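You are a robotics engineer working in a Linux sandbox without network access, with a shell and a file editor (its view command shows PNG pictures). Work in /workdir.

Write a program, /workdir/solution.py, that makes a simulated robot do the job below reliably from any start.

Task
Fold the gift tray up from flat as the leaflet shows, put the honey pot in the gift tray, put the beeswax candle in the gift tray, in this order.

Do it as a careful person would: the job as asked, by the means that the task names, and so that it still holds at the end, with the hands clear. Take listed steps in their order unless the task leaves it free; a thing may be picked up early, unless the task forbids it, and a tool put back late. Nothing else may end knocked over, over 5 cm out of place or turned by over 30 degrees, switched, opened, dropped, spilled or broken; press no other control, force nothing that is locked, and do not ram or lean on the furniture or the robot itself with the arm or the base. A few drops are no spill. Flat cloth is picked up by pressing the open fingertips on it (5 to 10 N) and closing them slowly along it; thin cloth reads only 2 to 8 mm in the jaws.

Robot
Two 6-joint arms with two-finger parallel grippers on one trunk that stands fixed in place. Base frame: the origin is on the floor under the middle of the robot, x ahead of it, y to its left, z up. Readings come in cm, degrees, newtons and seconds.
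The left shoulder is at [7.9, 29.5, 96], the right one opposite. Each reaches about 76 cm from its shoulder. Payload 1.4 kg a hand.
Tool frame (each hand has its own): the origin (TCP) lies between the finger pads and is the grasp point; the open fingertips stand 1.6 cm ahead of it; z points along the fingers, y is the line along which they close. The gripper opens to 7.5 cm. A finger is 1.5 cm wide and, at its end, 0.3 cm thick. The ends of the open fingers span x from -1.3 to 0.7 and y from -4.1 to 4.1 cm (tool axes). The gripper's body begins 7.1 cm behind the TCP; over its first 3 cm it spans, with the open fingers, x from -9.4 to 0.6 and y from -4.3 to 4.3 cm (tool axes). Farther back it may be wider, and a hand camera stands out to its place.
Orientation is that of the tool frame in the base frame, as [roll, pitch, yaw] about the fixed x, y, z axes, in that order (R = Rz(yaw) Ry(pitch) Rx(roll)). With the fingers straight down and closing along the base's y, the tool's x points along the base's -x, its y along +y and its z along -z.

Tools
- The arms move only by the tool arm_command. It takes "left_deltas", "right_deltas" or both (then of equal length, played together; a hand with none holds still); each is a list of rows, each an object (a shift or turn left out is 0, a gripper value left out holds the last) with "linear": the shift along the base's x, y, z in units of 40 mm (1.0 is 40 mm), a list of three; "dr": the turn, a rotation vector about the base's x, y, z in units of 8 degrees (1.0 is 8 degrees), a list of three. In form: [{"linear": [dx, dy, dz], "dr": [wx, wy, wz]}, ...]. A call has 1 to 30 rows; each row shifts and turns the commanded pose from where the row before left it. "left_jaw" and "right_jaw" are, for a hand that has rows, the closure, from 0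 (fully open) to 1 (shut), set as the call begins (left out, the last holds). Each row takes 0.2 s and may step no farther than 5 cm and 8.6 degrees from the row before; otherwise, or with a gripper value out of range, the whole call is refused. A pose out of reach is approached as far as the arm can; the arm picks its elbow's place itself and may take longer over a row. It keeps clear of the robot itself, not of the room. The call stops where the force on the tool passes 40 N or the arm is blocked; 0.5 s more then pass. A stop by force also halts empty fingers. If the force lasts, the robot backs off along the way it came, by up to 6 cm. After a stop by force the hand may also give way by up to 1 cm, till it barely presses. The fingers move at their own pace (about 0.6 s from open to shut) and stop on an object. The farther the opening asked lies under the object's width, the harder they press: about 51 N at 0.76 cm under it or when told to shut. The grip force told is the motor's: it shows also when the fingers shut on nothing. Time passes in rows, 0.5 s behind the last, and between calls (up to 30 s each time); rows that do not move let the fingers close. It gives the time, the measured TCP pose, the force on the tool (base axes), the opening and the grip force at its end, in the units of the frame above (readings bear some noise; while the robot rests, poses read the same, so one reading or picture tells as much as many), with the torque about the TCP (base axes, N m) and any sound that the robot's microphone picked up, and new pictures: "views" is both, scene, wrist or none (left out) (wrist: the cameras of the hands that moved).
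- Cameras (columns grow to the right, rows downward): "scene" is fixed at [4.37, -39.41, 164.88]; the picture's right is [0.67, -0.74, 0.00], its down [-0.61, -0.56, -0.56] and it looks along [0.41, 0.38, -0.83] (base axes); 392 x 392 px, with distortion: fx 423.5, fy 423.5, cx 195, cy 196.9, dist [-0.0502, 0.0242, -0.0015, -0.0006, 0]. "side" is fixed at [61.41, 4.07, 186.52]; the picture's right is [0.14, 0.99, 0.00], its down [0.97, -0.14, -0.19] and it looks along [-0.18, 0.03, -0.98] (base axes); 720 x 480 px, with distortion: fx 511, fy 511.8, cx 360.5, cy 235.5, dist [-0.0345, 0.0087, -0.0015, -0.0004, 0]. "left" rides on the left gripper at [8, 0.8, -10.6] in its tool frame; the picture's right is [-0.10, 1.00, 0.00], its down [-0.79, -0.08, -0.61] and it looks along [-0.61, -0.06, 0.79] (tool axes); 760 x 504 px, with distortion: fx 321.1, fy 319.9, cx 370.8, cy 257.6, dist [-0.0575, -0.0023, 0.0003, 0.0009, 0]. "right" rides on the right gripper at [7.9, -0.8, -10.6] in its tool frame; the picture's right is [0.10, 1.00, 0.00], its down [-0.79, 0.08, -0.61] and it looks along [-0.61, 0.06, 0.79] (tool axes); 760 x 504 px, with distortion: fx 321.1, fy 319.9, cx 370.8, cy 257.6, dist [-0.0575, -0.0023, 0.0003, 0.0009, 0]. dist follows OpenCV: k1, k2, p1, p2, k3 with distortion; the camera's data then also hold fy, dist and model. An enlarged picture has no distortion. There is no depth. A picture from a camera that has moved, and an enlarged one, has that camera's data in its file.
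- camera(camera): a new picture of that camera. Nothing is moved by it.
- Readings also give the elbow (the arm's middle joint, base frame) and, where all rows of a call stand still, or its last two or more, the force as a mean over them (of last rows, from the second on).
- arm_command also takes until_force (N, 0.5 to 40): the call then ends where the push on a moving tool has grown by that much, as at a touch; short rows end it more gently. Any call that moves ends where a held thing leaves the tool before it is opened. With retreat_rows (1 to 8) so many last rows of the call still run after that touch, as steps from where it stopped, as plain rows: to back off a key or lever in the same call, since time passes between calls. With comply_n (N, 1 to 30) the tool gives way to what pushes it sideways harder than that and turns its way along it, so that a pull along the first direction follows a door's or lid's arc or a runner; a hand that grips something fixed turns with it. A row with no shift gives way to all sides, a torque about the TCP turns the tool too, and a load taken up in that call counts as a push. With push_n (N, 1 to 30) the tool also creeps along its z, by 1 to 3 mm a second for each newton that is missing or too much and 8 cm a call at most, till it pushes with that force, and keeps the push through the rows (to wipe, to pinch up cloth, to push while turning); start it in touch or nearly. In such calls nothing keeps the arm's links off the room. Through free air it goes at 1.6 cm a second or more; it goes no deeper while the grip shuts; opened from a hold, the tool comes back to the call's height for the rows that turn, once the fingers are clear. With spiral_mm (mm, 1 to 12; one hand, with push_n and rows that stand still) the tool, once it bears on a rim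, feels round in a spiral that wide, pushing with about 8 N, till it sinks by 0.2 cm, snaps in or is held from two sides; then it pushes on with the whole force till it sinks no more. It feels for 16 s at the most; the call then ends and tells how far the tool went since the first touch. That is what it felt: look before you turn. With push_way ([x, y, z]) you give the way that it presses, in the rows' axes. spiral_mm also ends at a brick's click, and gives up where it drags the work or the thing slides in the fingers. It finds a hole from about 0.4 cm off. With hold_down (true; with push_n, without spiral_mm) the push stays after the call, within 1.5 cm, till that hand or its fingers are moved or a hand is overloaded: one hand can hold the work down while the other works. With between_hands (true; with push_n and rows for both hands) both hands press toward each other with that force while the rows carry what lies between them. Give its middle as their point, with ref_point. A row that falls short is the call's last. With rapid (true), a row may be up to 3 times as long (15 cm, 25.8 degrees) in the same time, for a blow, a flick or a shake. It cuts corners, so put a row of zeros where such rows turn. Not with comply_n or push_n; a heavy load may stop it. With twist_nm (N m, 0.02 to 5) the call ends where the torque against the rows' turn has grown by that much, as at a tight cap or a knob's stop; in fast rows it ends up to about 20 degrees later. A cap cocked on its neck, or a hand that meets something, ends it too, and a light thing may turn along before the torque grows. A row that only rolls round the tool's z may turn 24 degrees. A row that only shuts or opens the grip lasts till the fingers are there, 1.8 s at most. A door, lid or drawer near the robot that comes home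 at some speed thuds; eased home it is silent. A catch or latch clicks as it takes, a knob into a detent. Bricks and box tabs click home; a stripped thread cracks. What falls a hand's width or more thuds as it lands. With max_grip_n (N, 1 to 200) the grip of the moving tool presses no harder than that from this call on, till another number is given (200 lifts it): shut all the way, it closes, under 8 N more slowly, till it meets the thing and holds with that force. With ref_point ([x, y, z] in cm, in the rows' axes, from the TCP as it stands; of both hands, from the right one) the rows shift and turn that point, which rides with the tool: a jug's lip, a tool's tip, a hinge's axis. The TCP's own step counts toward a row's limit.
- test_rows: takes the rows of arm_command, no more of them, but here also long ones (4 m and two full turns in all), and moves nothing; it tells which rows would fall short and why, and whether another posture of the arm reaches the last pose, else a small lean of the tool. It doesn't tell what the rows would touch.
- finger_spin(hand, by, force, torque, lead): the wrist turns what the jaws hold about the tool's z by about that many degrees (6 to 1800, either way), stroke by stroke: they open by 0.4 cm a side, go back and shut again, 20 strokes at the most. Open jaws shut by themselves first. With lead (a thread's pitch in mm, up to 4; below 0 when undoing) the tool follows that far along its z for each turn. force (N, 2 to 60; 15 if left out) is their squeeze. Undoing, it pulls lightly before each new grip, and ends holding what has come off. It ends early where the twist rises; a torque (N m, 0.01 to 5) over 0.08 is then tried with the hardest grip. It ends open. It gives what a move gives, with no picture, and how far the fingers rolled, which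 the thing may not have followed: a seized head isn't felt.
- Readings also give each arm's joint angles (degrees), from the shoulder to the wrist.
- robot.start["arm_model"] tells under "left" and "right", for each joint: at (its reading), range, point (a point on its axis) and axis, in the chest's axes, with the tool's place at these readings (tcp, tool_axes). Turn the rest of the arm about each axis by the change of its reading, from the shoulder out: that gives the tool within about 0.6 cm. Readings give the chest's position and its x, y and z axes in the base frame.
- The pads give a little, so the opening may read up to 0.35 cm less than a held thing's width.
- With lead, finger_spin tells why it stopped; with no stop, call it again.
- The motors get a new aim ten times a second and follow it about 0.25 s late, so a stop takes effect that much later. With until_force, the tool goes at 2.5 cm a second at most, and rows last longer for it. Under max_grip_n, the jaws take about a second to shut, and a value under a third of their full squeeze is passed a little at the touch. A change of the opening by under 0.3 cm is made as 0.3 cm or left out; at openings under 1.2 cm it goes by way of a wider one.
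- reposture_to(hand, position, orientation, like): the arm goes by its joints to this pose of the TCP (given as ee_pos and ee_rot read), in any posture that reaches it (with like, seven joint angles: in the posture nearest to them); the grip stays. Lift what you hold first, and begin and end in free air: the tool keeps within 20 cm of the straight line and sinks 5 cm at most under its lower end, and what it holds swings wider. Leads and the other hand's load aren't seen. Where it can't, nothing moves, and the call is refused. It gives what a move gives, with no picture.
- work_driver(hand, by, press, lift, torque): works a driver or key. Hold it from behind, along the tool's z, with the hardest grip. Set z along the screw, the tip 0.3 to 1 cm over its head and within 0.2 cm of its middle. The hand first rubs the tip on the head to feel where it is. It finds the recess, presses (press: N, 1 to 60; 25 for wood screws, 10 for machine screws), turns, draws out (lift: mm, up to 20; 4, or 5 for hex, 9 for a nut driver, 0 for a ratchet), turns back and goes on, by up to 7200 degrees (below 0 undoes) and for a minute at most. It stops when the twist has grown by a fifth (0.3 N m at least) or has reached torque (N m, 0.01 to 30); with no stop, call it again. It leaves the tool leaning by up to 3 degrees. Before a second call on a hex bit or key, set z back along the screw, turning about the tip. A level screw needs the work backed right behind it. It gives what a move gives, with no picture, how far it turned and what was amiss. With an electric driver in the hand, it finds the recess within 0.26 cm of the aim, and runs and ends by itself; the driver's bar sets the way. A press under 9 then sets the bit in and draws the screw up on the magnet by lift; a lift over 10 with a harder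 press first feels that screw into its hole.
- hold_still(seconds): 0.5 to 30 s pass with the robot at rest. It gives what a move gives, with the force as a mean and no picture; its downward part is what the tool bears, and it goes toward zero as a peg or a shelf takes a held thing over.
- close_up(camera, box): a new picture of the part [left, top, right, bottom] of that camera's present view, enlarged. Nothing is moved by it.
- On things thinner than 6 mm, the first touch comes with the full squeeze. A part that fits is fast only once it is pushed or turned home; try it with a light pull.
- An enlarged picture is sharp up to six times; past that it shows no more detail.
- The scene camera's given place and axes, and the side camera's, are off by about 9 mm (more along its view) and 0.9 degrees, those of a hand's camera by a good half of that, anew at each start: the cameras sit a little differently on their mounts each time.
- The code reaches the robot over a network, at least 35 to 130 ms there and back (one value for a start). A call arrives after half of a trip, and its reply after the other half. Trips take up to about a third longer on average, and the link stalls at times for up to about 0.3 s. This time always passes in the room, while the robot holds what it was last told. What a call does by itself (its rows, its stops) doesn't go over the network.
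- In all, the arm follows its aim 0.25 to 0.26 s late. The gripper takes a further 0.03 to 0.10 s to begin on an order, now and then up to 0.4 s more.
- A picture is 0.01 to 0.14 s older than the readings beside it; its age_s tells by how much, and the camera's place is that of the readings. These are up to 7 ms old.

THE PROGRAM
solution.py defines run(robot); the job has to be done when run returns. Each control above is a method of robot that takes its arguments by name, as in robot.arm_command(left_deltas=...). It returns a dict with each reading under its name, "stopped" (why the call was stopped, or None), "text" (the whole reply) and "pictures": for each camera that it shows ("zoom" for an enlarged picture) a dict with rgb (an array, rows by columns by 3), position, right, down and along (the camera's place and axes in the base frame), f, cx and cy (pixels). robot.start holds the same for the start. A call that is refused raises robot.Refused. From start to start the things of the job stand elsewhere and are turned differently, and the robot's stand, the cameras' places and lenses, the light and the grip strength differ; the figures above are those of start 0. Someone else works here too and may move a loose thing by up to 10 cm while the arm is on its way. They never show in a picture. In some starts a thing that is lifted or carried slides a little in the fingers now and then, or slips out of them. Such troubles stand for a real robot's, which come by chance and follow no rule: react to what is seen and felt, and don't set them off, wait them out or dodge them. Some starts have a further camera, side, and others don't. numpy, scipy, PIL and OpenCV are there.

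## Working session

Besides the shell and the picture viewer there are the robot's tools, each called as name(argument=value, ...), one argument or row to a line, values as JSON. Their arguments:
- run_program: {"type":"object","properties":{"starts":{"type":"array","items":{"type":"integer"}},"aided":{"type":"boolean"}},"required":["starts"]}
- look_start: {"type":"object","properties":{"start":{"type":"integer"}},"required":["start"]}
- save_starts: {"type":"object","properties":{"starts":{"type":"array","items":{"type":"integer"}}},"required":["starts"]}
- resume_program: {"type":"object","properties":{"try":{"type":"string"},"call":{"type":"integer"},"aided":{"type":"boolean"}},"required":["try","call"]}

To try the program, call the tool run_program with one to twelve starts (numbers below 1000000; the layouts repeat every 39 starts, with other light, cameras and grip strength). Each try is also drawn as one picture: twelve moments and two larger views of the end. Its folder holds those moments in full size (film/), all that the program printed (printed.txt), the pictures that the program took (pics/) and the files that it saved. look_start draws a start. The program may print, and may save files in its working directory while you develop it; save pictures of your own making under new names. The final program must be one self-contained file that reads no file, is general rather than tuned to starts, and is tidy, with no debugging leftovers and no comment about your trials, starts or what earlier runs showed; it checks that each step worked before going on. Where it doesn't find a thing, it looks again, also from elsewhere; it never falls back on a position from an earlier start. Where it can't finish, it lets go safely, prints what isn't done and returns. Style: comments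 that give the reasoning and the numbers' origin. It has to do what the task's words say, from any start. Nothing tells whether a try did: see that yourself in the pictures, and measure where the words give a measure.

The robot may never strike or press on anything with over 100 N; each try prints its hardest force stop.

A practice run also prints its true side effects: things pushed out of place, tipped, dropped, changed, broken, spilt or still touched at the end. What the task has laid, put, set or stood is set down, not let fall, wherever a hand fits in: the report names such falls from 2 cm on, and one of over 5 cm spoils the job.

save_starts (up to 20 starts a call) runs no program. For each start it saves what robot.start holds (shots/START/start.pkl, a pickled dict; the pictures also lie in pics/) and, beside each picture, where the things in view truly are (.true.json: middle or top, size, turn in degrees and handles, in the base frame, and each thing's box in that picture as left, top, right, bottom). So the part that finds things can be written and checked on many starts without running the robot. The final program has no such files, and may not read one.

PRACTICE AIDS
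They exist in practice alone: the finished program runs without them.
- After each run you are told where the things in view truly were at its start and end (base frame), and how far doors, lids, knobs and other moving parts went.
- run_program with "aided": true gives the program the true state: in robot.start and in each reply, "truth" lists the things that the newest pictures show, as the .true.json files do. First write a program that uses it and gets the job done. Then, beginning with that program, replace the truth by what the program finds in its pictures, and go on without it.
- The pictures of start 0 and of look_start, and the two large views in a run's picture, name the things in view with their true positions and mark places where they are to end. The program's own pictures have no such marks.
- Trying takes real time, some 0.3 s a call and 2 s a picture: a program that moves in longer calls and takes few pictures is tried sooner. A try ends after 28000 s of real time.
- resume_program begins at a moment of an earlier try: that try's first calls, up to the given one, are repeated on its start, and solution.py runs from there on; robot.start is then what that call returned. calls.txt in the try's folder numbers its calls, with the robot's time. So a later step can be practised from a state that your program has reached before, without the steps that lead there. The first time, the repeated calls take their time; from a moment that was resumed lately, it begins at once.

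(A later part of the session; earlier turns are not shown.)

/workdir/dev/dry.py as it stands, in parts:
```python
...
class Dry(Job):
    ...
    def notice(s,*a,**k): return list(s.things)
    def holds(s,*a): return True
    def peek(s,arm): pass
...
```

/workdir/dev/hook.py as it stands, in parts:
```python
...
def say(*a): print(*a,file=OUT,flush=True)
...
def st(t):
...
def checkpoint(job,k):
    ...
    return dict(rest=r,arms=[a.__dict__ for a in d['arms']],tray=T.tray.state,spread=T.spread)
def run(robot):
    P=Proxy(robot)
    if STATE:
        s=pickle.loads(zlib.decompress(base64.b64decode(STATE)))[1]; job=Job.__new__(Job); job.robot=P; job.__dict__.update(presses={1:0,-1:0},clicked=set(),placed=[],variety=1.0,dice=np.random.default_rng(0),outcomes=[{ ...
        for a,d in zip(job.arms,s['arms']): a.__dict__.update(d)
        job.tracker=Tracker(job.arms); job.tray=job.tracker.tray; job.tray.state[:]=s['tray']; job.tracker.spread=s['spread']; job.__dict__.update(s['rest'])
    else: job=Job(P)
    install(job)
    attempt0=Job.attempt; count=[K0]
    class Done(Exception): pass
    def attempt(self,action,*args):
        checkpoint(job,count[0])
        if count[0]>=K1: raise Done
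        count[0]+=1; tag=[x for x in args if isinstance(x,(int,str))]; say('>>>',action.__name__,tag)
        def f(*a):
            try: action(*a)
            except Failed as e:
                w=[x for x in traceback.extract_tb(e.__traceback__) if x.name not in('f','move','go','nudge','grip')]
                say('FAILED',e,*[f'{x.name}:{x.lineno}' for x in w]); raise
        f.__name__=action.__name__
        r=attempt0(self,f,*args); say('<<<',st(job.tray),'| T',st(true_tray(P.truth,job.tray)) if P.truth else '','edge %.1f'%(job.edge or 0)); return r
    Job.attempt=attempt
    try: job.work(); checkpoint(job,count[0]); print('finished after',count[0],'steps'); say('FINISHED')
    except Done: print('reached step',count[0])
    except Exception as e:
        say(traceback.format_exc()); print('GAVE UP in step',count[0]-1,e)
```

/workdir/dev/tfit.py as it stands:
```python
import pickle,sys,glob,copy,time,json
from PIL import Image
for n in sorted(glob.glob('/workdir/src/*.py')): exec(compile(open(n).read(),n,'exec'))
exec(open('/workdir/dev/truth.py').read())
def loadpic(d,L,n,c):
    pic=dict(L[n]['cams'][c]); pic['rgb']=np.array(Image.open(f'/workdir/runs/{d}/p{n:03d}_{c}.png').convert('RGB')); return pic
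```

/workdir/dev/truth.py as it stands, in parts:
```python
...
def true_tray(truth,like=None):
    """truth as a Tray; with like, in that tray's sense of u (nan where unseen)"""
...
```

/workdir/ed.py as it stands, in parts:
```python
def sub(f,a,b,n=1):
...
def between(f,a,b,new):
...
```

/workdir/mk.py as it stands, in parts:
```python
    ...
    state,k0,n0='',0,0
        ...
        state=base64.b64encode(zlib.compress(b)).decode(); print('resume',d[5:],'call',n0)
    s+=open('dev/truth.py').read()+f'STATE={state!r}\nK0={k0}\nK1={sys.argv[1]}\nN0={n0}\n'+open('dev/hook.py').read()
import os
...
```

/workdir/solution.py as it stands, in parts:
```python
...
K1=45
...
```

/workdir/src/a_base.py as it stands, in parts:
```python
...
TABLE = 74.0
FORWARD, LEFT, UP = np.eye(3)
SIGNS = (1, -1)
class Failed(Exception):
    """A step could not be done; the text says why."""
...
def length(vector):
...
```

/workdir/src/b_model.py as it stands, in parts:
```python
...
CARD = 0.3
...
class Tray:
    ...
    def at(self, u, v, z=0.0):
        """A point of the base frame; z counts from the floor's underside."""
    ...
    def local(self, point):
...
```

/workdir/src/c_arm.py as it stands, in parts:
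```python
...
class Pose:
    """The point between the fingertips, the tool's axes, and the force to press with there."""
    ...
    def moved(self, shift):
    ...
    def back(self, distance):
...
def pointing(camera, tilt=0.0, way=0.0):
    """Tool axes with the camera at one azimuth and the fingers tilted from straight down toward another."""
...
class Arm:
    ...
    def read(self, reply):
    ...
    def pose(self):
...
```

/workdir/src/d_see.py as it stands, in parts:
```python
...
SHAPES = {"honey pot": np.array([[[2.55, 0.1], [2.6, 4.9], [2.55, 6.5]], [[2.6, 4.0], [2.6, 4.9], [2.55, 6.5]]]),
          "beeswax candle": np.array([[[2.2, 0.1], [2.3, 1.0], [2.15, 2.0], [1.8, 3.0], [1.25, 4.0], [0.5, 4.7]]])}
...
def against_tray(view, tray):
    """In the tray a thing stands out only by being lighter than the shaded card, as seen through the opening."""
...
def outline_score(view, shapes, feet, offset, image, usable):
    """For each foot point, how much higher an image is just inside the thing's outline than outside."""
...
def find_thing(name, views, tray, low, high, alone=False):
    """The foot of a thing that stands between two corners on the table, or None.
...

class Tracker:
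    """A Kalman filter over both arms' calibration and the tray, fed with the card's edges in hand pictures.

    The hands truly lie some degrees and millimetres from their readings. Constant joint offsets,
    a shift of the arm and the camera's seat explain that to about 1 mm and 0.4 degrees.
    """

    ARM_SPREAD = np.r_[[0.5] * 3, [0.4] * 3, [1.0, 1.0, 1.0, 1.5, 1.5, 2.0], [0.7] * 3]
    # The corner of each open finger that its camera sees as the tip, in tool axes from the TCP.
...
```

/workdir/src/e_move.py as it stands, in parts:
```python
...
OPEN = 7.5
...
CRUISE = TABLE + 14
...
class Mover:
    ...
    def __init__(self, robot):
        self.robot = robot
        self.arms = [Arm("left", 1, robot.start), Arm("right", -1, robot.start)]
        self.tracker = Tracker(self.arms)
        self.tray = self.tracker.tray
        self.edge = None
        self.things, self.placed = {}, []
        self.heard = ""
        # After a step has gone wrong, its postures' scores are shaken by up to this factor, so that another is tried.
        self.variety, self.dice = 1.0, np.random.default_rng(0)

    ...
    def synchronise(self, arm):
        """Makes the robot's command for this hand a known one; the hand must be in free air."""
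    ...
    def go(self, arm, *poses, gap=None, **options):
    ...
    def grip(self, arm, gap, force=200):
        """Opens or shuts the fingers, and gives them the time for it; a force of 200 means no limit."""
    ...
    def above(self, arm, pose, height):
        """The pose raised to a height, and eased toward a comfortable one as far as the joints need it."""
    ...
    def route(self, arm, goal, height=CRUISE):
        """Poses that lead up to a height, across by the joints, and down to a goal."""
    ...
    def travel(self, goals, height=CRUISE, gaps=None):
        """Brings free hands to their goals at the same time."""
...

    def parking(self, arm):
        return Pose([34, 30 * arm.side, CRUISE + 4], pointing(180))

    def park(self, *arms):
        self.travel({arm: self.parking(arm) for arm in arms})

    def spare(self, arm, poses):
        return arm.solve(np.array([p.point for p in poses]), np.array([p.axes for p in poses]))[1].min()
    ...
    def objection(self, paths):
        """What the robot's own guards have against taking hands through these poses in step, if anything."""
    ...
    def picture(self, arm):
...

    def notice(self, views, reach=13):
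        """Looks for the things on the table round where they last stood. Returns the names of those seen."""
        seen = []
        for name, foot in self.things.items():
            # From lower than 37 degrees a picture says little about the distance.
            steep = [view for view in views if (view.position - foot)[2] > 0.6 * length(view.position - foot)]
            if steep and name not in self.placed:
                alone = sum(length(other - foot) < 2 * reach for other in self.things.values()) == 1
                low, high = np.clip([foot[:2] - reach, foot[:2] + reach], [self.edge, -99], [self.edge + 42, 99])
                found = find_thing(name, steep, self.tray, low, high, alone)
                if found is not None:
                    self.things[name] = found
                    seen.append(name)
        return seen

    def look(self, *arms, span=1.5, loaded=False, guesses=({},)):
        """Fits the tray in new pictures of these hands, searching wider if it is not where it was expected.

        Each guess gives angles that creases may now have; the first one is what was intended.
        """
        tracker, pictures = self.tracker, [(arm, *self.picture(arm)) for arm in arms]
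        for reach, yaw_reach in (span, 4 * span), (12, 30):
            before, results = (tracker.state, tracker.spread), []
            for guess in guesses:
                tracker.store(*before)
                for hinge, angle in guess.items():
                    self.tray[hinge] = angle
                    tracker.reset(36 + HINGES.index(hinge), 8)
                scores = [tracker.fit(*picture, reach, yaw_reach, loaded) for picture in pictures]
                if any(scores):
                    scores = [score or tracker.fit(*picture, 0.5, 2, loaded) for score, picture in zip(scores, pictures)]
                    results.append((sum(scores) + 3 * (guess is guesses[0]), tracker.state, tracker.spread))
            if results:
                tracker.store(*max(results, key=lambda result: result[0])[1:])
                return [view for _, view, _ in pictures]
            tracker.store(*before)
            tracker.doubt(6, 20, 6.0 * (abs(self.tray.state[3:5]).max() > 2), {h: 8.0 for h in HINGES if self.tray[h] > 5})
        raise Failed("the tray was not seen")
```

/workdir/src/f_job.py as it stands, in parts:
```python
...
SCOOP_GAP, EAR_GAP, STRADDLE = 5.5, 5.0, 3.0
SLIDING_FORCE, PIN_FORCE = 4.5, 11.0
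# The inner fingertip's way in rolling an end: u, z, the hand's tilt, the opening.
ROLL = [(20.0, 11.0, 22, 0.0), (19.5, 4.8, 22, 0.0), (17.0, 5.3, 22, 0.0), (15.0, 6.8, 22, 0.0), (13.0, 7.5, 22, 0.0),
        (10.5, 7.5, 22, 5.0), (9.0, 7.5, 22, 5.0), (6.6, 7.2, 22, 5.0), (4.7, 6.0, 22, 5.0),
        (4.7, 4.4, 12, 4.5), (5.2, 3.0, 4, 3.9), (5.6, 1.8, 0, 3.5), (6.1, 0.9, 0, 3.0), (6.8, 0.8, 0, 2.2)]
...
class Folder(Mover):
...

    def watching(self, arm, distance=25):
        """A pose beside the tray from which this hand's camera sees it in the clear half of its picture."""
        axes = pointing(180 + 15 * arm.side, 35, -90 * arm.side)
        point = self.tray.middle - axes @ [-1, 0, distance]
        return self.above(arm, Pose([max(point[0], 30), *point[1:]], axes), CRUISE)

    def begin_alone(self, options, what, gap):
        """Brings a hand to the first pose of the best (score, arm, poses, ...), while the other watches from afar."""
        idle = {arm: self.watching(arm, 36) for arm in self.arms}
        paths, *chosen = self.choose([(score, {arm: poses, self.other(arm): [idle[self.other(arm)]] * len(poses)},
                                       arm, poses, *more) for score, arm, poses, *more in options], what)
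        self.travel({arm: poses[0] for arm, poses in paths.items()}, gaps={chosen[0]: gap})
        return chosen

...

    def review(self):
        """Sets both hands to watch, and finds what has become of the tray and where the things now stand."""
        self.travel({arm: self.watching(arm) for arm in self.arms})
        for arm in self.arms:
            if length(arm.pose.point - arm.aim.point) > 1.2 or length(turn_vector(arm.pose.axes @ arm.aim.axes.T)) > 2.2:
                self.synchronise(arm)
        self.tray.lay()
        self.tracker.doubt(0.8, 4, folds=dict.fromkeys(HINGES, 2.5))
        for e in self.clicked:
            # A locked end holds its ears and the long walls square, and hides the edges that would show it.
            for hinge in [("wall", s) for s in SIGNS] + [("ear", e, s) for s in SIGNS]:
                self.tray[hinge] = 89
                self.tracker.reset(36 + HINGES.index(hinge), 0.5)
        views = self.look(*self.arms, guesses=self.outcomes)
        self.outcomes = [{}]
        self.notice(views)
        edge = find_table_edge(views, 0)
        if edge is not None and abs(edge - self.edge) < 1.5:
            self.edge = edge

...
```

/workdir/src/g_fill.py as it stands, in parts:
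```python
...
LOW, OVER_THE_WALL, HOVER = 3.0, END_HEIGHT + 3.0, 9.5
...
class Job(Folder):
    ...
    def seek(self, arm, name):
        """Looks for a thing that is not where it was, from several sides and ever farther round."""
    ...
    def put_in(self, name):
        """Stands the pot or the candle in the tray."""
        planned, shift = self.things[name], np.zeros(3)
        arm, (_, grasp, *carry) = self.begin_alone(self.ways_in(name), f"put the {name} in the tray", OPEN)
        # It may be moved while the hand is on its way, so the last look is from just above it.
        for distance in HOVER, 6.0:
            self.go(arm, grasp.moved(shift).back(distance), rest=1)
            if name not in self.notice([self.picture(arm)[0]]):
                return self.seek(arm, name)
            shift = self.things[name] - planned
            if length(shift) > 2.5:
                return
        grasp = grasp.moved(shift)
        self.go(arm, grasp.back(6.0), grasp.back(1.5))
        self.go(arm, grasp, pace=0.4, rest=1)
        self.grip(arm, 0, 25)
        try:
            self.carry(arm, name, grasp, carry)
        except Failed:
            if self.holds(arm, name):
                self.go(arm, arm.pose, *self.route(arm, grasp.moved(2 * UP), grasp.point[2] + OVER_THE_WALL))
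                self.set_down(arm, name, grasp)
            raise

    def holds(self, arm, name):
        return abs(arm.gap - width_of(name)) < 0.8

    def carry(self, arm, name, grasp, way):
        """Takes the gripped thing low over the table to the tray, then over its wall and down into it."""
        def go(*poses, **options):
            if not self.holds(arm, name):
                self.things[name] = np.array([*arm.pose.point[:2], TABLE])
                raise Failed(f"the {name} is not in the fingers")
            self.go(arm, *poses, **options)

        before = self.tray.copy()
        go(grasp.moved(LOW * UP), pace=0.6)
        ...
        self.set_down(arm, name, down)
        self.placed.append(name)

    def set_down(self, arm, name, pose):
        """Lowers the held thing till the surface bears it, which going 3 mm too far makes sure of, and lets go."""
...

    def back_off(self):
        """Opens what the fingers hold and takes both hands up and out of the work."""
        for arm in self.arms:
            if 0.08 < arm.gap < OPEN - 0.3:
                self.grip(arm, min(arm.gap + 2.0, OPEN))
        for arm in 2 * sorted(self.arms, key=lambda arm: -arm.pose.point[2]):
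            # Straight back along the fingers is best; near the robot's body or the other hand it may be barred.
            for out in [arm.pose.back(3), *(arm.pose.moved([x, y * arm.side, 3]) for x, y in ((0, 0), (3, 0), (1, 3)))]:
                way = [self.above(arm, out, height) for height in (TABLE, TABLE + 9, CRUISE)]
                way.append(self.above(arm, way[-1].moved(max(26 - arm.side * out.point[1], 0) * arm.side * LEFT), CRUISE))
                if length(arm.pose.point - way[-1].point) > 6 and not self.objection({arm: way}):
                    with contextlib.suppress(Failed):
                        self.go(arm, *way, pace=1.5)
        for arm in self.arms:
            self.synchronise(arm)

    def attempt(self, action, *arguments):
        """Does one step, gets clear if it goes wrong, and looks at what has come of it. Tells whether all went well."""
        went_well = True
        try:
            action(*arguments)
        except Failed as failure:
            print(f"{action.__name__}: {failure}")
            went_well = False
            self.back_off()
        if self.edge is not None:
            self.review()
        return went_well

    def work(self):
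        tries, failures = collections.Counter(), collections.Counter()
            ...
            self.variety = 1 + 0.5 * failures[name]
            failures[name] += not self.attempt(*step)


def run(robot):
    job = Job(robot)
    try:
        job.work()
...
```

```bash
cd /workdir && python3 - <<'P'
exec(open('/workdir/ed.py').read())
sub('src/d_see.py','''class Tracker:''','''def find_in_tray(name, views, tray, near):
    """The foot of a thing that stands in the tray within 3 cm of a point, or None."""
    feet = np.array([tray.at(u, v, CARD) for u, v in np.mgrid[-5.5:5.6:0.3, -2.7:2.8:0.3].reshape(2, -1).T])
    scores = sum(outline_score(view, SHAPES[name], feet, 0.35, *against_tray(view, tray)) for view in views)
    scores = scores * (length((feet - near)[:, :2]) < 3) / len(views)
    # The empty tray's own shading scores up to 0.1, a thing 0.15 and more.
    return feet[scores.argmax()] if scores.max() > 0.125 else None


class Tracker:''')
sub('src/e_move.py','''        self.things, self.placed = {}, []
''','''        # The things' feet in the base frame, and in the tray's axes for those that stand in it.
        self.things, self.placed = {}, {}
''')
between('src/e_move.py','    def notice(','    def look(','''    def notice(self, views, reach=13):
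        """Looks for the things round where they last stood. Returns the names of those seen."""
        seen = []
        for name, foot in self.things.items():
            # From lower than 37 degrees a picture says little about the distance.
            steep = [view for view in views if (view.position - foot)[2] > 0.6 * length(view.position - foot)]
            if name in self.placed:
                self.things[name] = self.tray.at(*self.placed[name])
            elif steep:
                alone = sum(length(other - foot) < 2 * reach for other in self.things.values()) == 1
                low, high = np.clip([foot[:2] - reach, foot[:2] + reach], [self.edge, -99], [self.edge + 42, 99])
                found = find_thing(name, steep, self.tray, low, high, alone)
                if found is None and (found := find_in_tray(name, steep, self.tray, foot)) is not None:
                    self.placed[name] = self.tray.local(found)
                if found is not None:
                    self.things[name] = found
                    seen.append(name)
        return seen

''')
sub('src/e_move.py','''    def parking(self, arm):
        return Pose([34, 30 * arm.side, CRUISE + 4], pointing(180))

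    def park(self, *arms):
        self.travel({arm: self.parking(arm) for arm in arms})

''','')
sub('src/g_fill.py','''        self.placed.append(name)
''','''        self.placed[name] = self.tray.local(self.things[name])
''')
between('src/g_fill.py','        except Failed:\n            if self.holds','    def holds','''        except Failed:
            if self.holds(arm, name):
                self.go(arm, arm.pose, *self.route(arm, grasp.moved(2 * UP), grasp.point[2] + OVER_THE_WALL))
                self.set_down(arm, name, grasp)
            else:
                self.things[name] = np.array([*arm.pose.point[:2], TABLE])
            raise

''')
sub('src/g_fill.py','''                self.things[name] = np.array([*arm.pose.point[:2], TABLE])
                raise Failed(f"the {name} is not''','''                raise Failed(f"the {name} is not''')
sub('src/g_fill.py','''            if name not in self.notice([self.picture(arm)[0]]):
                return self.seek(arm, name)
            shift = self.things[name] - planned
            if length(shift) > 2.5:''','''            if name not in self.notice([self.picture(arm)[0]]):
                return self.seek(arm, name)
            shift = self.things[name] - planned
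            if length(shift) > 2.5 or name in self.placed:''')
between('src/g_fill.py','    def back_off','    def work','''    def back_off(self):
        """Opens what the fingers hold and takes both hands up and out of the work, as far as they will go."""
        for arm in self.arms:
            if 0.08 < arm.gap < OPEN - 0.3:
                with contextlib.suppress(Failed):
                    self.grip(arm, min(arm.gap + 2.0, OPEN))
        for arm in 2 * sorted(self.arms, key=lambda arm: -arm.pose.point[2]):
            # Straight back along the fingers is best; near the robot's body or the other hand it may be barred.
            for out in [arm.pose.back(3), *(arm.pose.moved([x, y * arm.side, 3]) for x, y in ((0, 0), (3, 0), (1, 3)))]:
                way = [self.above(arm, out, height) for height in (TABLE, TABLE + 9, CRUISE)]
                way.append(self.above(arm, way[-1].moved(max(26 - arm.side * out.point[1], 0) * arm.side * LEFT), CRUISE))
                with contextlib.suppress(Failed):
                    if length(arm.pose.point - way[-1].point) > 6 and not self.objection({arm: way}):
                        self.go(arm, *way, pace=1.5)
        for arm in self.arms:
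            with contextlib.suppress(Failed):
                self.synchronise(arm)

    def attempt(self, action, *arguments):
        """Does one step and gets clear if it goes wrong. Tells whether all went well."""
        try:
            action(*arguments)
        except Failed as failure:
            print(f"{action.__name__}: {failure}")
            self.back_off()
            return False
        return True

''')
between('src/g_fill.py','            failures[name] += not','def run','''            failures[name] += not self.attempt(*step)
            if self.edge is not None and not any(self.attempt(self.review, *post) for post in POSTS):
                raise Failed("the tray was lost from sight")


''')
between('src/g_fill.py','def run',None,'''def run(robot):
    job = Job(robot)
    try:
        job.work()
        print("The tray is folded, with the honey pot and the beeswax candle in it.")
    except Failed as failure:
        left = [] if all(map(job.locked, SIGNS)) else ["folding the tray"]
        left += [f"putting the {name} in" for name in SHAPES if name not in job.placed]
        print(f"Stopped because {failure}. Not done: {', '.join(left) or 'the last look at the result'}.")
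''')
between('src/f_job.py','    def watching(','    def begin_alone','''    def watching(self, arm, distance=25, way=90):
        """A pose beside the tray from which this hand's camera sees it in the clear half of its picture."""
        axes = pointing(180 + 15 * arm.side, 35, -way * arm.side)
        point = self.tray.middle - axes @ [-1, 0, distance]
        return self.above(arm, Pose([max(point[0], 30), *point[1:]], axes), CRUISE)

''')
sub('src/f_job.py','''    def review(self):
        """Sets both hands to watch, and finds what has become of the tray and where the things now stand."""
        self.travel({arm: self.watching(arm) for arm in self.arms})''','''    def review(self, *post):
        """Sets both hands to watch, and finds what has become of the tray and where the things now stand."""
        self.travel({arm: self.watching(arm, *post) for arm in self.arms})''')
sub('src/f_job.py','''SLIDING_FORCE, PIN_FORCE = 4.5, 11.0
''','''SLIDING_FORCE, PIN_FORCE = 4.5, 11.0
# Distances and directions from which the hands watch the tray; the later ones serve when it is not seen.
POSTS = (25, 90), (36, 90), (30, 60), (30, 115)
''')
# dev hook: a step = action + review
s=open('dev/hook.py').read()
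i=s.index('    def attempt(self,action,*args):'); j=s.index('    Job.attempt=attempt')
s=s[:i]+'''    def attempt(self,action,*args):
        rev=action.__name__=='review'
        if not rev:
            checkpoint(job,count[0])
            if count[0]>=K1: raise Done
            count[0]+=1; tag=[x for x in args if isinstance(x,(int,str))]; say('>>>',action.__name__,tag)
        def f(*a):
            try: action(*a)
            except Failed as e:
                w=[x for x in traceback.extract_tb(e.__traceback__) if x.name not in('f','move','go','nudge','grip')]
                say('FAILED',e,*[f'{x.name}:{x.lineno}' for x in w]); raise
        f.__name__=action.__name__
        r=attempt0(self,f,*args)
        if rev and r or job.edge is None: say('<<<',st(job.tray),'| T',st(true_tray(P.truth,job.tray)) if P.truth else '','edge %.1f'%(job.edge or 0))
        return r
'''+s[j:]
s=s.replace("placed=[],","placed={},").replace("job.__dict__.update(s['rest'])","job.__dict__.update(s['rest']); job.placed=job.placed or {}")
open('dev/hook.py','w').write(s)
P
grep -n "placed\|attempt\|review\|park" dev/dry.py dev/nofold.py; python3 dev/dry.py 60 3; python3 mk.py 45
```

```text
dev/dry.py:14:        s.park(*s.arms)
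dev/dry.py:47:                step[0](*step[1:]); j.review()Traceback (most recent call last):
  File "/workdir/dev/dry.py", line 42, in <module>
    t=time.time(); j=Dry(k,len(ks)<3)
                     ~~~^^^^^^^^^^^^^
  File "/workdir/dev/dry.py", line 14, in __init__
    s.park(*s.arms)
    ^^^^^^
AttributeError: 'Dry' object has no attribute 'park'. Did you mean: 'spare'?
```

```bash
cd /workdir && sed -i 's/s.park(\*s.arms)/s.travel({a:Pose([34,30*a.side,CRUISE+4],pointing(180)) for a in s.arms})/' dev/dry.py && python3 dev/dry.py 60 3 2>&1 | tail -3; python3 mk.py 45; for r in 049_start5 048_start28 049_start2; do python3 dev/resurvey.py $r 24 2>&1 | head -1; done
```

```text
    put the honey pot in the tray 572 2.8 [] l [35.   3.6 76.6] cam100 tilt0 way0 r [ 34.03 -20.44 103.64] cam168 tilt35 way90
    put the beeswax candle in the tray 594 1.9 [] r [35.03 -3.46 75.02] cam-100 tilt12 way80 l [ 34.03  20.44 103.64] cam-166 tilt28 way-80
3 e22 (35,0) ok | slide 3.9, slide 3.2, seesaw 4.3, tip 3.5, turn 3.5, turn 5.1, push 2.8, push 2.7, fold 2.4, fold 2.1, fold 2.8, fold 2.5, rock 2.0, rock 2.0, roll 0.8, roll 0.7, put 2.8, put 1.9 | 560s cpu 7s
14 True 16.799999999999958 {'honey pot': array([38.9, 35.8, 74. ]), 'beeswax candle': array([ 39. , -23.7,  74. ])}
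13 True 33.699999999999896 {'honey pot': array([59.6, 44.9, 74. ]), 'beeswax candle': array([ 55.3, -13.2,  74. ])}
13 False None {}
```

```bash
cd /workdir && ./sum.sh 049 2 | head -3; python3 dev/resurvey.py 049_start2 13 2>&1 | head -1
```

```text
## 049_start2
0@0 survey  (33.6,7.5) y75.9
1@14 slide  (32.9,3.3) y51.2
8 True 17.199999999999957 {'honey pot': array([44.5, 45.4, 74. ]), 'beeswax candle': array([ 41.3, -25.3,  74. ])}
```

run_program(
  starts=[2,16,5,23,19,0],
  aided=true,
)

```text
start 2: the program ran to its end; ended at 755 s after 481 calls; force stops 0; side effects: none; picture: runs/050_start2/film.png
truly, at the start (base frame, cm): gift tray middle [33.9, 6.9, 74.1], turned -105.0 degrees; honey pot middle [45.4, 44.2, 77.2], turned -106.0 degrees; gift tray inside top [34.3, 6.8, 74.3], turned -105.0 degrees; beeswax candle middle [41.1, -25.5, 76.7], turned -105.0 degrees; gift tray right wall top middle [30.2, -7.1, 74.1], turned to -0.0 degrees (shut 90.0, open 0.0); gift tray right inner wall middle [29.5, -9.9, 74.1], turned to -0.0 degrees (shut 90.0, open 0.0); gift tray left wall top middle [37.7, 20.9, 74.1], turned to -0.0 degrees (shut 90.0, open 0.0); gift tray right outer wall middle [31.0, -4.2, 74.1], turned to 0.0 degrees (shut 90.0, open 0.0); gift tray left outer wall middle [36.9, 18.1, 74.1], turned to 0.0 degrees (shut 90.0, open 0.0); gift tray left inner wall middle [38.4, 23.8, 74.1], turned to -0.0 degrees (shut 90.0, open 0.0); gift tray left front ear middle [28.9, 19.6, 74.1], turned to -0.0 degrees (shut 90.0, open 0.0); gift tray right back ear middle [39.0, -5.8, 74.1], turned to -0.0 degrees (shut 90.0, open 0.0); gift tray right front ear middle [23.2, -1.6, 74.1], turned to -0.0 degrees (shut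 90.0, open 0.0); gift tray left back ear middle [44.7, 15.4, 74.1], turned to 0.0 degrees (shut 90.0, open 0.0); gift tray front wall middle [25.9, 9.1, 74.1], turned to -0.0 degrees (shut 90.0, open 0.0); gift tray back wall middle [42.0, 4.8, 74.1], turned to -0.0 degrees (shut 90.0, open 0.0)
truly, at the end (base frame, cm): gift tray middle [36.1, 1.7, 74.1], turned -93.0 degrees; honey pot middle [36.4, 5.2, 77.5], turned 154.0 degrees; gift tray inside top [36.5, 1.7, 74.3], turned -93.0 degrees; beeswax candle middle [36.0, -1.8, 77.0], turned -105.0 degrees; gift tray right wall top middle [35.7, -6.8, 79.5], turned to 85.5 degrees (shut 90.0, open 0.0); gift tray left wall top middle [36.5, 10.2, 79.5], turned to 85.6 degrees (shut 90.0, open 0.0); gift tray right outer wall middle [35.7, -7.2, 76.8], turned to 89.5 degrees (shut 90.0, open 0.0); gift tray left outer wall middle [36.5, 10.5, 76.8], turned to 89.5 degrees (shut 90.0, open 0.0); gift tray right inner wall middle [35.7, -6.5, 76.9], turned to 93.7 degrees (shut 90.0, open 0.0); gift tray left inner wall middle [36.5, 9.8, 76.9], turned to 93.6 degrees (shut 90.0, open 0.0); gift tray left front ear middle [33.3, 10.3, 76.7], turned to 89.5 degrees (shut 90.0, open 0.0); gift tray right front ear middle [32.5, -6.7, 76.7], turned to 89.5 degrees (shut 90.0, open 0.0); gift tray right back ear middle [38.9, -7.0, 76.7], turned to 89.5 degrees (shut 90.0, open 0.0); gift tray left back ear middle [39.7, 10.0, 76.7], turned to 89.5 degrees (shut 90.0, open 0.0); gift tray front wall middle [30.4, 1.9, 76.8], turned to 89.3 degrees (shut 90.0, open 0.0); gift tray back wall middle [41.8, 1.4, 76.8], turned to 89.3 degrees (shut 90.0, open 0.0)
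truly, parts that move: gift tray right wall top turns from 90 (shut) to 0 (open) degrees: -0 at the start, -1.6 to 99.8 on the way, 85.5 at the end; gift tray right inner wall turns from 90 (shut) to 0 (open) degrees: -0 at the start, -0 to 108.3 on the way, 93.7 at the end; gift tray left wall top turns from 90 (shut) to 0 (open) degrees: -0 at the start, -0 to 93 on the way, 85.6 at the end; gift tray right outer wall turns from 90 (shut) to 0 (open) degrees: 0 at the start, -4.9 to 90.5 on the way, 89.5 at the end; gift tray left outer wall turns from 90 (shut) to 0 (open) degrees: 0 at the start, 0 to 91.5 on the way, 89.5 at the end; gift tray left inner wall turns from 90 (shut) to 0 (open) degrees: -0 at the start, -0 to 111.5 on the way, 93.6 at the end; gift tray left front ear turns from 90 (shut) to 0 (open) degrees: -0 at the start, -25 to 148.3 on the way, 89.5 at the end; gift tray right back ear turns from 90 (shut) to 0 (open) degrees: -0 at the start, -29 to 147.3 on the way, 89.5 at the end
first_wall: the blank did not tip up
first_wall: the blank did not tip up
second_wall: a move ended early (right hand out of reach, approached as far as the arm can)
finished after 22 steps

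start 16: the program ran to its end; ended at 723 s after 498 calls; force stops 0; side effects: none; picture: runs/050_start16/film.png
truly, at the start (base frame, cm): gift tray middle [39.2, 3.5, 74.1], turned 82.0 degrees; honey pot middle [43.7, 39.5, 77.2], turned -59.0 degrees; gift tray inside top [38.8, 3.6, 74.3], turned 82.0 degrees; beeswax candle middle [41.6, -22.6, 76.7], turned -75.0 degrees; gift tray left back ear middle [29.5, -6.2, 74.1], turned to 0.0 degrees (shut 90.0, open 0.0); gift tray left outer wall middle [37.5, -7.9, 74.1], turned to 0.0 degrees (shut 90.0, open 0.0); gift tray left wall top middle [37.1, -10.8, 74.1], turned to -0.0 degrees (shut 90.0, open 0.0); gift tray back wall middle [30.9, 4.7, 74.1], turned to -0.0 degrees (shut 90.0, open 0.0); gift tray left inner wall middle [36.7, -13.7, 74.1], turned to -0.0 degrees (shut 90.0, open 0.0); gift tray right back ear middle [32.6, 15.5, 74.1], turned to -0.0 degrees (shut 90.0, open 0.0); gift tray right outer wall middle [40.8, 14.9, 74.1], turned to 0.0 degrees (shut 90.0, open 0.0); gift tray right wall top middle [41.2, 17.9, 74.1], turned to -0.0 degrees (shut 90.0, open 0.0); gift tray right inner wall middle [41.6, 20.8, 74.1], turned to -0.0 degrees (shut 90.0, open 0.0); gift tray left front ear middle [45.7, -8.5, 74.1], turned to -0.0 degrees (shut 90.0, open 0.0); gift tray front wall middle [47.4, 2.4, 74.1], turned to -0.0 degrees (shut 90.0, open 0.0); gift tray right front ear middle [48.8, 13.2, 74.1], turned to -0.0 degrees (shut 90.0, open 0.0)
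truly, at the end (base frame, cm): gift tray middle [34.3, 2.7, 74.2], turned 89.0 degrees; honey pot middle [43.7, 39.5, 77.2], turned -59.0 degrees; gift tray inside top [33.9, 2.7, 74.3], turned 89.0 degrees; beeswax candle middle [41.6, -22.6, 76.7], turned -75.0 degrees; gift tray right back ear middle [31.0, 11.4, 76.8], turned to 86.3 degrees (shut 90.0, open 0.0); gift tray left back ear middle [30.8, -5.9, 76.8], turned to 85.6 degrees (shut 90.0, open 0.0); gift tray right front ear middle [37.7, 11.4, 76.8], turned to 84.9 degrees (shut 90.0, open 0.0); gift tray left front ear middle [40.5, -8.2, 76.6], turned to -12.3 degrees (shut 90.0, open 0.0); gift tray right wall top middle [34.5, 17.2, 74.2], turned to 0.4 degrees (shut 90.0, open 0.0); gift tray left wall top middle [34.1, -11.8, 74.2], turned to 0.6 degrees (shut 90.0, open 0.0); gift tray right inner wall middle [34.5, 20.1, 74.2], turned to 0.0 degrees (shut 90.0, open 0.0); gift tray left inner wall middle [34.1, -14.7, 74.2], turned to 0.3 degrees (shut 90.0, open 0.0); gift tray right outer wall middle [34.4, 14.2, 74.1], turned to -0.0 degrees (shut 90.0, open 0.0); gift tray left outer wall middle [34.2, -8.8, 74.2], turned to -0.0 degrees (shut 90.0, open 0.0); gift tray back wall middle [28.5, 2.8, 76.8], turned to 85.9 degrees (shut 90.0, open 0.0); gift tray front wall middle [40.1, 2.7, 76.8], turned to 86.6 degrees (shut 90.0, open 0.0)
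truly, parts that move: gift tray left back ear turns from 90 (shut) to 0 (open) degrees: 0 at the start, -24 to 147.3 on the way, 85.6 at the end; gift tray left outer wall turns from 90 (shut) to 0 (open) degrees: 0 at the start, -10.2 to 1 on the way, -0 at the end; gift tray left wall top turns from 90 (shut) to 0 (open) degrees: -0 at the start, -0.1 to 0.7 on the way, 0.6 at the end; gift tray back wall turns from 90 (shut) to 0 (open) degrees: -0 at the start, -0.1 to 144.9 on the way, 85.9 at the end; gift tray left inner wall turns from 90 (shut) to 0 (open) degrees: -0 at the start, -0 to 0.4 on the way, 0.3 at the end; gift tray right back ear turns from 90 (shut) to 0 (open) degrees: -0 at the start, -24 to 148.7 on the way, 86.3 at the end; gift tray right outer wall turns from 90 (shut) to 0 (open) degrees: 0 at the start, 0 to 1.2 on the way, -0 at the end; gift tray right wall top turns from 90 (shut) to 0 (open) degrees: -0 at the start, -0 to 0.4 on the way, 0.4 at the end
first_wall: the blank did not tip up
first_wall: the blank did not tip up
first_wall: the blank did not tip up
first_wall: the blank did not tip up
first_wall: the blank did not tip up
fold_ear: the fingers missed the card
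fold_ear: the fingers missed the card
fold_ear: the fingers missed the card
fold_ear: the fingers missed the card
fold_ear: the fingers missed the card
GAVE UP in step 22 fold_ear did not succeed

start 5: the program ran to its end; ended at 233 s after 205 calls; force stops 0; side effects: none; picture: runs/050_start5/film.png
truly, at the start (base frame, cm): gift tray middle [32.2, 11.4, 74.1], turned -67.0 degrees; honey pot middle [39.8, 35.5, 77.2], turned -59.0 degrees; gift tray inside top [32.6, 11.6, 74.3], turned -67.0 degrees; beeswax candle middle [39.9, -23.2, 76.7], turned -86.0 degrees; gift tray right front ear middle [29.0, -1.9, 74.1], turned to -0.0 degrees (shut 90.0, open 0.0); gift tray right wall top middle [37.9, -1.9, 74.1], turned to -0.0 degrees (shut 90.0, open 0.0); gift tray right outer wall middle [36.8, 0.9, 74.1], turned to 0.0 degrees (shut 90.0, open 0.0); gift tray right inner wall middle [39.1, -4.6, 74.1], turned to -0.0 degrees (shut 90.0, open 0.0); gift tray front wall middle [24.6, 8.1, 74.1], turned to -0.0 degrees (shut 90.0, open 0.0); gift tray right back ear middle [44.1, 4.6, 74.1], turned to -0.0 degrees (shut 90.0, open 0.0); gift tray back wall middle [39.8, 14.7, 74.1], turned to -0.0 degrees (shut 90.0, open 0.0); gift tray left front ear middle [20.4, 18.3, 74.1], turned to -0.0 degrees (shut 90.0, open 0.0); gift tray left inner wall middle [25.3, 27.4, 74.1], turned to -0.0 degrees (shut 90.0, open 0.0); gift tray left outer wall middle [27.7, 22.0, 74.1], turned to 0.0 degrees (shut 90.0, open 0.0); gift tray left wall top middle [26.5, 24.7, 74.1], turned to -0.0 degrees (shut 90.0, open 0.0); gift tray left back ear middle [35.4, 24.7, 74.1], turned to 0.0 degrees (shut 90.0, open 0.0)
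truly, at the end (base frame, cm): gift tray middle [31.0, 0.5, 74.2], turned -11.0 degrees; honey pot middle [39.8, 35.5, 77.2], turned -59.0 degrees; gift tray inside top [31.1, 0.9, 74.3], turned -11.0 degrees; beeswax candle middle [39.9, -23.2, 76.7], turned -86.0 degrees; gift tray front wall middle [29.5, -7.7, 74.2], turned to -0.0 degrees (shut 90.0, open 0.0); gift tray back wall middle [32.6, 8.6, 74.1], turned to 0.0 degrees (shut 90.0, open 0.0); gift tray left back ear middle [21.8, 10.5, 74.2], turned to 0.1 degrees (shut 90.0, open 0.0); gift tray right front ear middle [40.3, -9.6, 74.2], turned to 0.2 degrees (shut 90.0, open 0.0); gift tray left front ear middle [18.8, -5.6, 74.2], turned to 0.3 degrees (shut 90.0, open 0.0); gift tray right back ear middle [43.3, 6.5, 74.2], turned to 0.2 degrees (shut 90.0, open 0.0); gift tray left outer wall middle [19.7, 2.6, 74.2], turned to 0.0 degrees (shut 90.0, open 0.0); gift tray right outer wall middle [42.3, -1.6, 74.2], turned to 0.1 degrees (shut 90.0, open 0.0); gift tray left wall top middle [16.8, 3.1, 74.2], turned to -0.0 degrees (shut 90.0, open 0.0); gift tray right wall top middle [45.3, -2.2, 74.2], turned to -0.0 degrees (shut 90.0, open 0.0); gift tray left inner wall middle [13.9, 3.7, 74.2], turned to -0.0 degrees (shut 90.0, open 0.0); gift tray right inner wall middle [48.2, -2.7, 74.2], turned to -0.0 degrees (shut 90.0, open 0.0)
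truly, parts that move: gift tray right front ear turns from 90 (shut) to 0 (open) degrees: -0 at the start, -0.5 to 0.2 on the way, 0.2 at the end; gift tray right wall top turns from 90 (shut) to 0 (open) degrees: -0 at the start, -0 to -0 on the way, -0 at the end; gift tray right outer wall turns from 90 (shut) to 0 (open) degrees: 0 at the start, 0 to 0.1 on the way, 0.1 at the end; gift tray right inner wall turns from 90 (shut) to 0 (open) degrees: -0 at the start, -0 to -0 on the way, -0 at the end; gift tray front wall turns from 90 (shut) to 0 (open) degrees: -0 at the start, -0.1 to -0 on the way, -0 at the end; gift tray right back ear turns from 90 (shut) to 0 (open) degrees: -0 at the start, -0 to 0.2 on the way, 0.2 at the end; gift tray back wall turns from 90 (shut) to 0 (open) degrees: -0 at the start, -0 to 0.2 on the way, 0 at the end; gift tray left front ear turns from 90 (shut) to 0 (open) degrees: -0 at the start, -0 to 0.3 on the way, 0.3 at the end
GAVE UP in step 12 slide did not succeed

start 23: the program ran to its end; ended at 236 s after 205 calls; force stops 0; side effects: none; picture: runs/050_start23/film.png
truly, at the start (base frame, cm): gift tray middle [33.9, 12.4, 74.1], turned -83.0 degrees; honey pot middle [43.3, 40.4, 77.2], turned -102.0 degrees; gift tray inside top [34.3, 12.5, 74.3], turned -83.0 degrees; beeswax candle middle [45.0, -23.7, 76.7], turned -67.0 degrees; gift tray left inner wall middle [31.9, 29.7, 74.1], turned to -0.0 degrees (shut 90.0, open 0.0); gift tray left wall top middle [32.3, 26.8, 74.1], turned to -0.0 degrees (shut 90.0, open 0.0); gift tray left outer wall middle [32.6, 23.8, 74.1], turned to 0.0 degrees (shut 90.0, open 0.0); gift tray right inner wall middle [35.9, -4.9, 74.1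], turned to -0.0 degrees (shut 90.0, open 0.0); gift tray left front ear middle [24.6, 22.4, 74.1], turned to -0.0 degrees (shut 90.0, open 0.0); gift tray left back ear middle [40.8, 24.2, 74.1], turned to 0.0 degrees (shut 90.0, open 0.0); gift tray right wall top middle [35.6, -2.0, 74.1], turned to -0.0 degrees (shut 90.0, open 0.0)
truly, at the end (base frame, cm): gift tray middle [30.6, 0.7, 74.2], turned -11.0 degrees; honey pot middle [43.3, 40.4, 77.2], turned -102.0 degrees; gift tray inside top [30.6, 1.1, 74.3], turned -11.0 degrees; beeswax candle middle [45.0, -23.7, 76.7], turned -67.0 degrees; gift tray back wall middle [32.1, 8.9, 74.1], turned to -0.0 degrees (shut 90.0, open 0.0); gift tray front wall middle [29.0, -7.5, 74.2], turned to -0.0 degrees (shut 90.0, open 0.0); gift tray left back ear middle [21.3, 10.8, 74.2], turned to 0.2 degrees (shut 90.0, open 0.0); gift tray right front ear middle [39.8, -9.4, 74.2], turned to 0.3 degrees (shut 90.0, open 0.0); gift tray left front ear middle [18.3, -5.3, 74.2], turned to 1.3 degrees (shut 90.0, open 0.0); gift tray right back ear middle [42.9, 6.7, 74.2], turned to 0.3 degrees (shut 90.0, open 0.0); gift tray left outer wall middle [19.3, 2.8, 74.2], turned to 0.0 degrees (shut 90.0, open 0.0); gift tray right outer wall middle [41.9, -1.5, 74.2], turned to 0.1 degrees (shut 90.0, open 0.0); gift tray left wall top middle [16.3, 3.4, 74.2], turned to -0.0 degrees (shut 90.0, open 0.0); gift tray right wall top middle [44.8, -2.0, 74.2], turned to -0.0 degrees (shut 90.0, open 0.0); gift tray left inner wall middle [13.5, 4.0, 74.2], turned to -0.0 degrees (shut 90.0, open 0.0); gift tray right inner wall middle [47.7, -2.6, 74.2], turned to -0.0 degrees (shut 90.0, open 0.0)
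truly, parts that move: gift tray left inner wall turns from 90 (shut) to 0 (open) degrees: -0 at the start, -0 to -0 on the way, -0 at the end; gift tray left wall top turns from 90 (shut) to 0 (open) degrees: -0 at the start, -0 to -0 on the way, -0 at the end; gift tray left outer wall turns from 90 (shut) to 0 (open) degrees: 0 at the start, 0 to 0.1 on the way, 0 at the end; gift tray right inner wall turns from 90 (shut) to 0 (open) degrees: -0 at the start, -0 to -0 on the way, -0 at the end; gift tray left front ear turns from 90 (shut) to 0 (open) degrees: -0 at the start, -0 to 1.4 on the way, 1.3 at the end; gift tray left back ear turns from 90 (shut) to 0 (open) degrees: 0 at the start, 0 to 0.2 on the way, 0.2 at the end; gift tray right wall top turns from 90 (shut) to 0 (open) degrees: -0 at the start, -0 to -0 on the way, -0 at the end; gift tray back wall turns from 90 (shut) to 0 (open) degrees: -0 at the start, -0 to -0 on the way, -0 at the end
GAVE UP in step 12 slide did not succeed

start 19: the program ran to its end; ended at 811 s after 517 calls; force stops 0; side effects: none; picture: runs/050_start19/film.png
truly, at the start (base frame, cm): gift tray middle [35.4, -4.9, 74.1], turned -138.0 degrees; honey pot middle [41.3, 34.0, 77.2], turned -74.0 degrees; gift tray inside top [35.7, -5.2, 74.3], turned -138.0 degrees; beeswax candle middle [44.7, -33.6, 76.7], turned -65.0 degrees; gift tray right back ear middle [32.8, -18.4, 74.1], turned to -0.0 degrees (shut 90.0, open 0.0); gift tray right inner wall middle [22.6, -16.7, 74.1], turned to -0.0 degrees (shut 90.0, open 0.0); gift tray right wall top middle [24.7, -14.7, 74.1], turned to -0.0 degrees (shut 90.0, open 0.0); gift tray right outer wall middle [26.9, -12.7, 74.1],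 turned to 0.0 degrees (shut 90.0, open 0.0)
truly, at the end (base frame, cm): gift tray middle [37.3, -1.3, 74.1], turned -94.0 degrees; honey pot middle [37.3, 1.9, 77.5], turned -175.0 degrees; gift tray inside top [37.7, -1.4, 74.3], turned -94.0 degrees; beeswax candle middle [36.9, -5.2, 77.0], turned -26.0 degrees; gift tray left wall top middle [37.8, 7.2, 79.5], turned to 87.5 degrees (shut 90.0, open 0.0); gift tray right wall top middle [36.8, -9.8, 79.5], turned to 87.8 degrees (shut 90.0, open 0.0); gift tray left outer wall middle [37.9, 7.5, 76.8], turned to 89.5 degrees (shut 90.0, open 0.0); gift tray left inner wall middle [37.8, 6.8, 76.9], turned to 91.7 degrees (shut 90.0, open 0.0); gift tray left front ear middle [34.6, 7.4, 76.7], turned to 89.5 degrees (shut 90.0, open 0.0); gift tray right outer wall middle [36.8, -10.2, 76.8], turned to 89.5 degrees (shut 90.0, open 0.0); gift tray right inner wall middle [36.8, -9.5, 76.9], turned to 91.4 degrees (shut 90.0, open 0.0); gift tray right front ear middle [33.6, -9.6, 76.7], turned to 89.5 degrees (shut 90.0, open 0.0); gift tray right back ear middle [40.0, -10.0, 76.7], turned to 89.5 degrees (shut 90.0, open 0.0); gift tray left back ear middle [41.0, 7.0, 76.7], turned to 89.5 degrees (shut 90.0, open 0.0); gift tray front wall middle [31.6, -1.0, 76.8], turned to 89.4 degrees (shut 90.0, open 0.0); gift tray back wall middle [43.0, -1.7, 76.8], turned to 89.4 degrees (shut 90.0, open 0.0)
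truly, parts that move: gift tray right back ear turns from 90 (shut) to 0 (open) degrees: -0 at the start, -29 to 146.8 on the way, 89.5 at the end; gift tray right inner wall turns from 90 (shut) to 0 (open) degrees: -0 at the start, -0.4 to 107.5 on the way, 91.4 at the end; gift tray right wall top turns from 90 (shut) to 0 (open) degrees: -0 at the start, -2.4 to 99.7 on the way, 87.8 at the end; gift tray right outer wall turns from 90 (shut) to 0 (open) degrees: 0 at the start, -3.9 to 90.5 on the way, 89.5 at the end; gift tray back wall turns from 90 (shut) to 0 (open) degrees: -0 at the start, -0 to 147.2 on the way, 89.4 at the end; gift tray left front ear turns from 90 (shut) to 0 (open) degrees: -0 at the start, -24 to 147.9 on the way, 89.5 at the end; gift tray left inner wall turns from 90 (shut) to 0 (open) degrees: -0 at the start, -0 to 111 on the way, 91.7 at the end; gift tray left wall top turns from 90 (shut) to 0 (open) degrees: -0 at the start, -0 to 97.4 on the way, 87.5 at the end
first_wall: the blank did not tip up
first_wall: the blank did not tip up
fold_ear: the fingers missed the card
finished after 23 steps

start 0: the program ran to its end; ended at 327 s after 221 calls; force stops 0; side effects: none; picture: runs/050_start0/film.png
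truly, at the start (base frame, cm): gift tray middle [51.4, 8.2, 74.1], turned 42.0 degrees; honey pot middle [49.9, 48.1, 77.2], turned -69.0 degrees; gift tray inside top [51.1, 8.5, 74.3], turned 42.0 degrees; beeswax candle middle [48.4, -13.5, 76.7], turned -87.0 degrees; gift tray back wall middle [45.9, 14.4, 74.1], turned to -0.0 degrees (shut 90.0, open 0.0); gift tray left back ear middle [37.8, 7.0, 74.1], turned to 0.0 degrees (shut 90.0, open 0.0); gift tray right back ear middle [54.2, 21.6, 74.1], turned to -0.0 degrees (shut 90.0, open 0.0); gift tray left outer wall middle [42.8, 0.6, 74.1], turned to 0.0 degrees (shut 90.0, open 0.0); gift tray left wall top middle [40.6, -1.4, 74.1], turned to -0.0 degrees (shut 90.0, open 0.0); gift tray left inner wall middle [38.4, -3.3, 74.1], turned to -0.0 degrees (shut 90.0, open 0.0); gift tray right outer wall middle [60.0, 15.9, 74.1], turned to 0.0 degrees (shut 90.0, open 0.0); gift tray right wall top middle [62.2, 17.8, 74.1], turned to -0.0 degrees (shut 90.0, open 0.0); gift tray front wall middle [56.9, 2.0, 74.1], turned to -0.0 degrees (shut 90.0, open 0.0); gift tray left front ear middle [48.6, -5.2, 74.1], turned to -0.0 degrees (shut 90.0, open 0.0); gift tray right inner wall middle [64.4, 19.8, 74.1], turned to -0.0 degrees (shut 90.0, open 0.0); gift tray right front ear middle [65.0, 9.4, 74.1], turned to -0.0 degrees (shut 90.0, open 0.0)
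truly, at the end (base frame, cm): gift tray middle [35.4, -0.2, 74.1], turned -91.0 degrees; honey pot middle [49.9, 48.1, 77.2], turned -69.0 degrees; gift tray inside top [35.8, -0.2, 74.3], turned -91.0 degrees; beeswax candle middle [48.4, -13.5, 76.7], turned -87.0 degrees; gift tray right front ear middle [29.0, -11.0, 76.6], turned to -9.5 degrees (shut 90.0, open 0.0); gift tray left front ear middle [29.4, 10.9, 76.6], turned to -9.5 degrees (shut 90.0, open 0.0); gift tray right back ear middle [41.5, -11.2, 76.6], turned to -8.5 degrees (shut 90.0, open 0.0); gift tray left back ear middle [41.9, 10.7, 76.6], turned to -8.5 degrees (shut 90.0, open 0.0); gift tray right wall top middle [35.2, -14.7, 74.2], turned to -0.0 degrees (shut 90.0, open 0.0); gift tray left wall top middle [35.7, 14.3, 74.2], turned to 0.0 degrees (shut 90.0, open 0.0); gift tray right inner wall middle [35.1, -17.6, 74.2], turned to -0.0 degrees (shut 90.0, open 0.0); gift tray left inner wall middle [35.7, 17.2, 74.2], turned to -0.0 degrees (shut 90.0, open 0.0); gift tray right outer wall middle [35.2, -11.7, 74.2], turned to 0.0 degrees (shut 90.0, open 0.0); gift tray left outer wall middle [35.6, 11.3, 74.2], turned to 0.0 degrees (shut 90.0, open 0.0); gift tray front wall middle [29.6, -0.1, 76.8], turned to 85.5 degrees (shut 90.0, open 0.0); gift tray back wall middle [41.3, -0.3, 76.8], turned to 85.0 degrees (shut 90.0, open 0.0)
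truly, parts that move: gift tray back wall turns from 90 (shut) to 0 (open) degrees: -0 at the start, -0 to 144.9 on the way, 85 at the end; gift tray left back ear turns from 90 (shut) to 0 (open) degrees: 0 at the start, -23.6 to 0.5 on the way, -8.5 at the end; gift tray right back ear turns from 90 (shut) to 0 (open) degrees: -0 at the start, -23.6 to 0.7 on the way, -8.5 at the end; gift tray left outer wall turns from 90 (shut) to 0 (open) degrees: 0 at the start, -3.8 to 0.2 on the way, 0 at the end; gift tray left wall top turns from 90 (shut) to 0 (open) degrees: -0 at the start, -0 to 0.1 on the way, 0 at the end; gift tray left inner wall turns from 90 (shut) to 0 (open) degrees: -0 at the start, -0 to -0 on the way, -0 at the end; gift tray right outer wall turns from 90 (shut) to 0 (open) degrees: 0 at the start, 0 to 1.4 on the way, 0 at the end; gift tray right wall top turns from 90 (shut) to 0 (open) degrees: -0 at the start, -0 to -0 on the way, -0 at the end
fold_ear: no posture was found to fold an ear
fold_ear: no posture was found to fold an ear
fold_ear: no posture was found to fold an ear
fold_ear: no posture was found to fold an ear
fold_ear: no posture was found to fold an ear
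fold_ear: no posture was found to fold an ear
GAVE UP in step 14 fold_ear did not succeed
```

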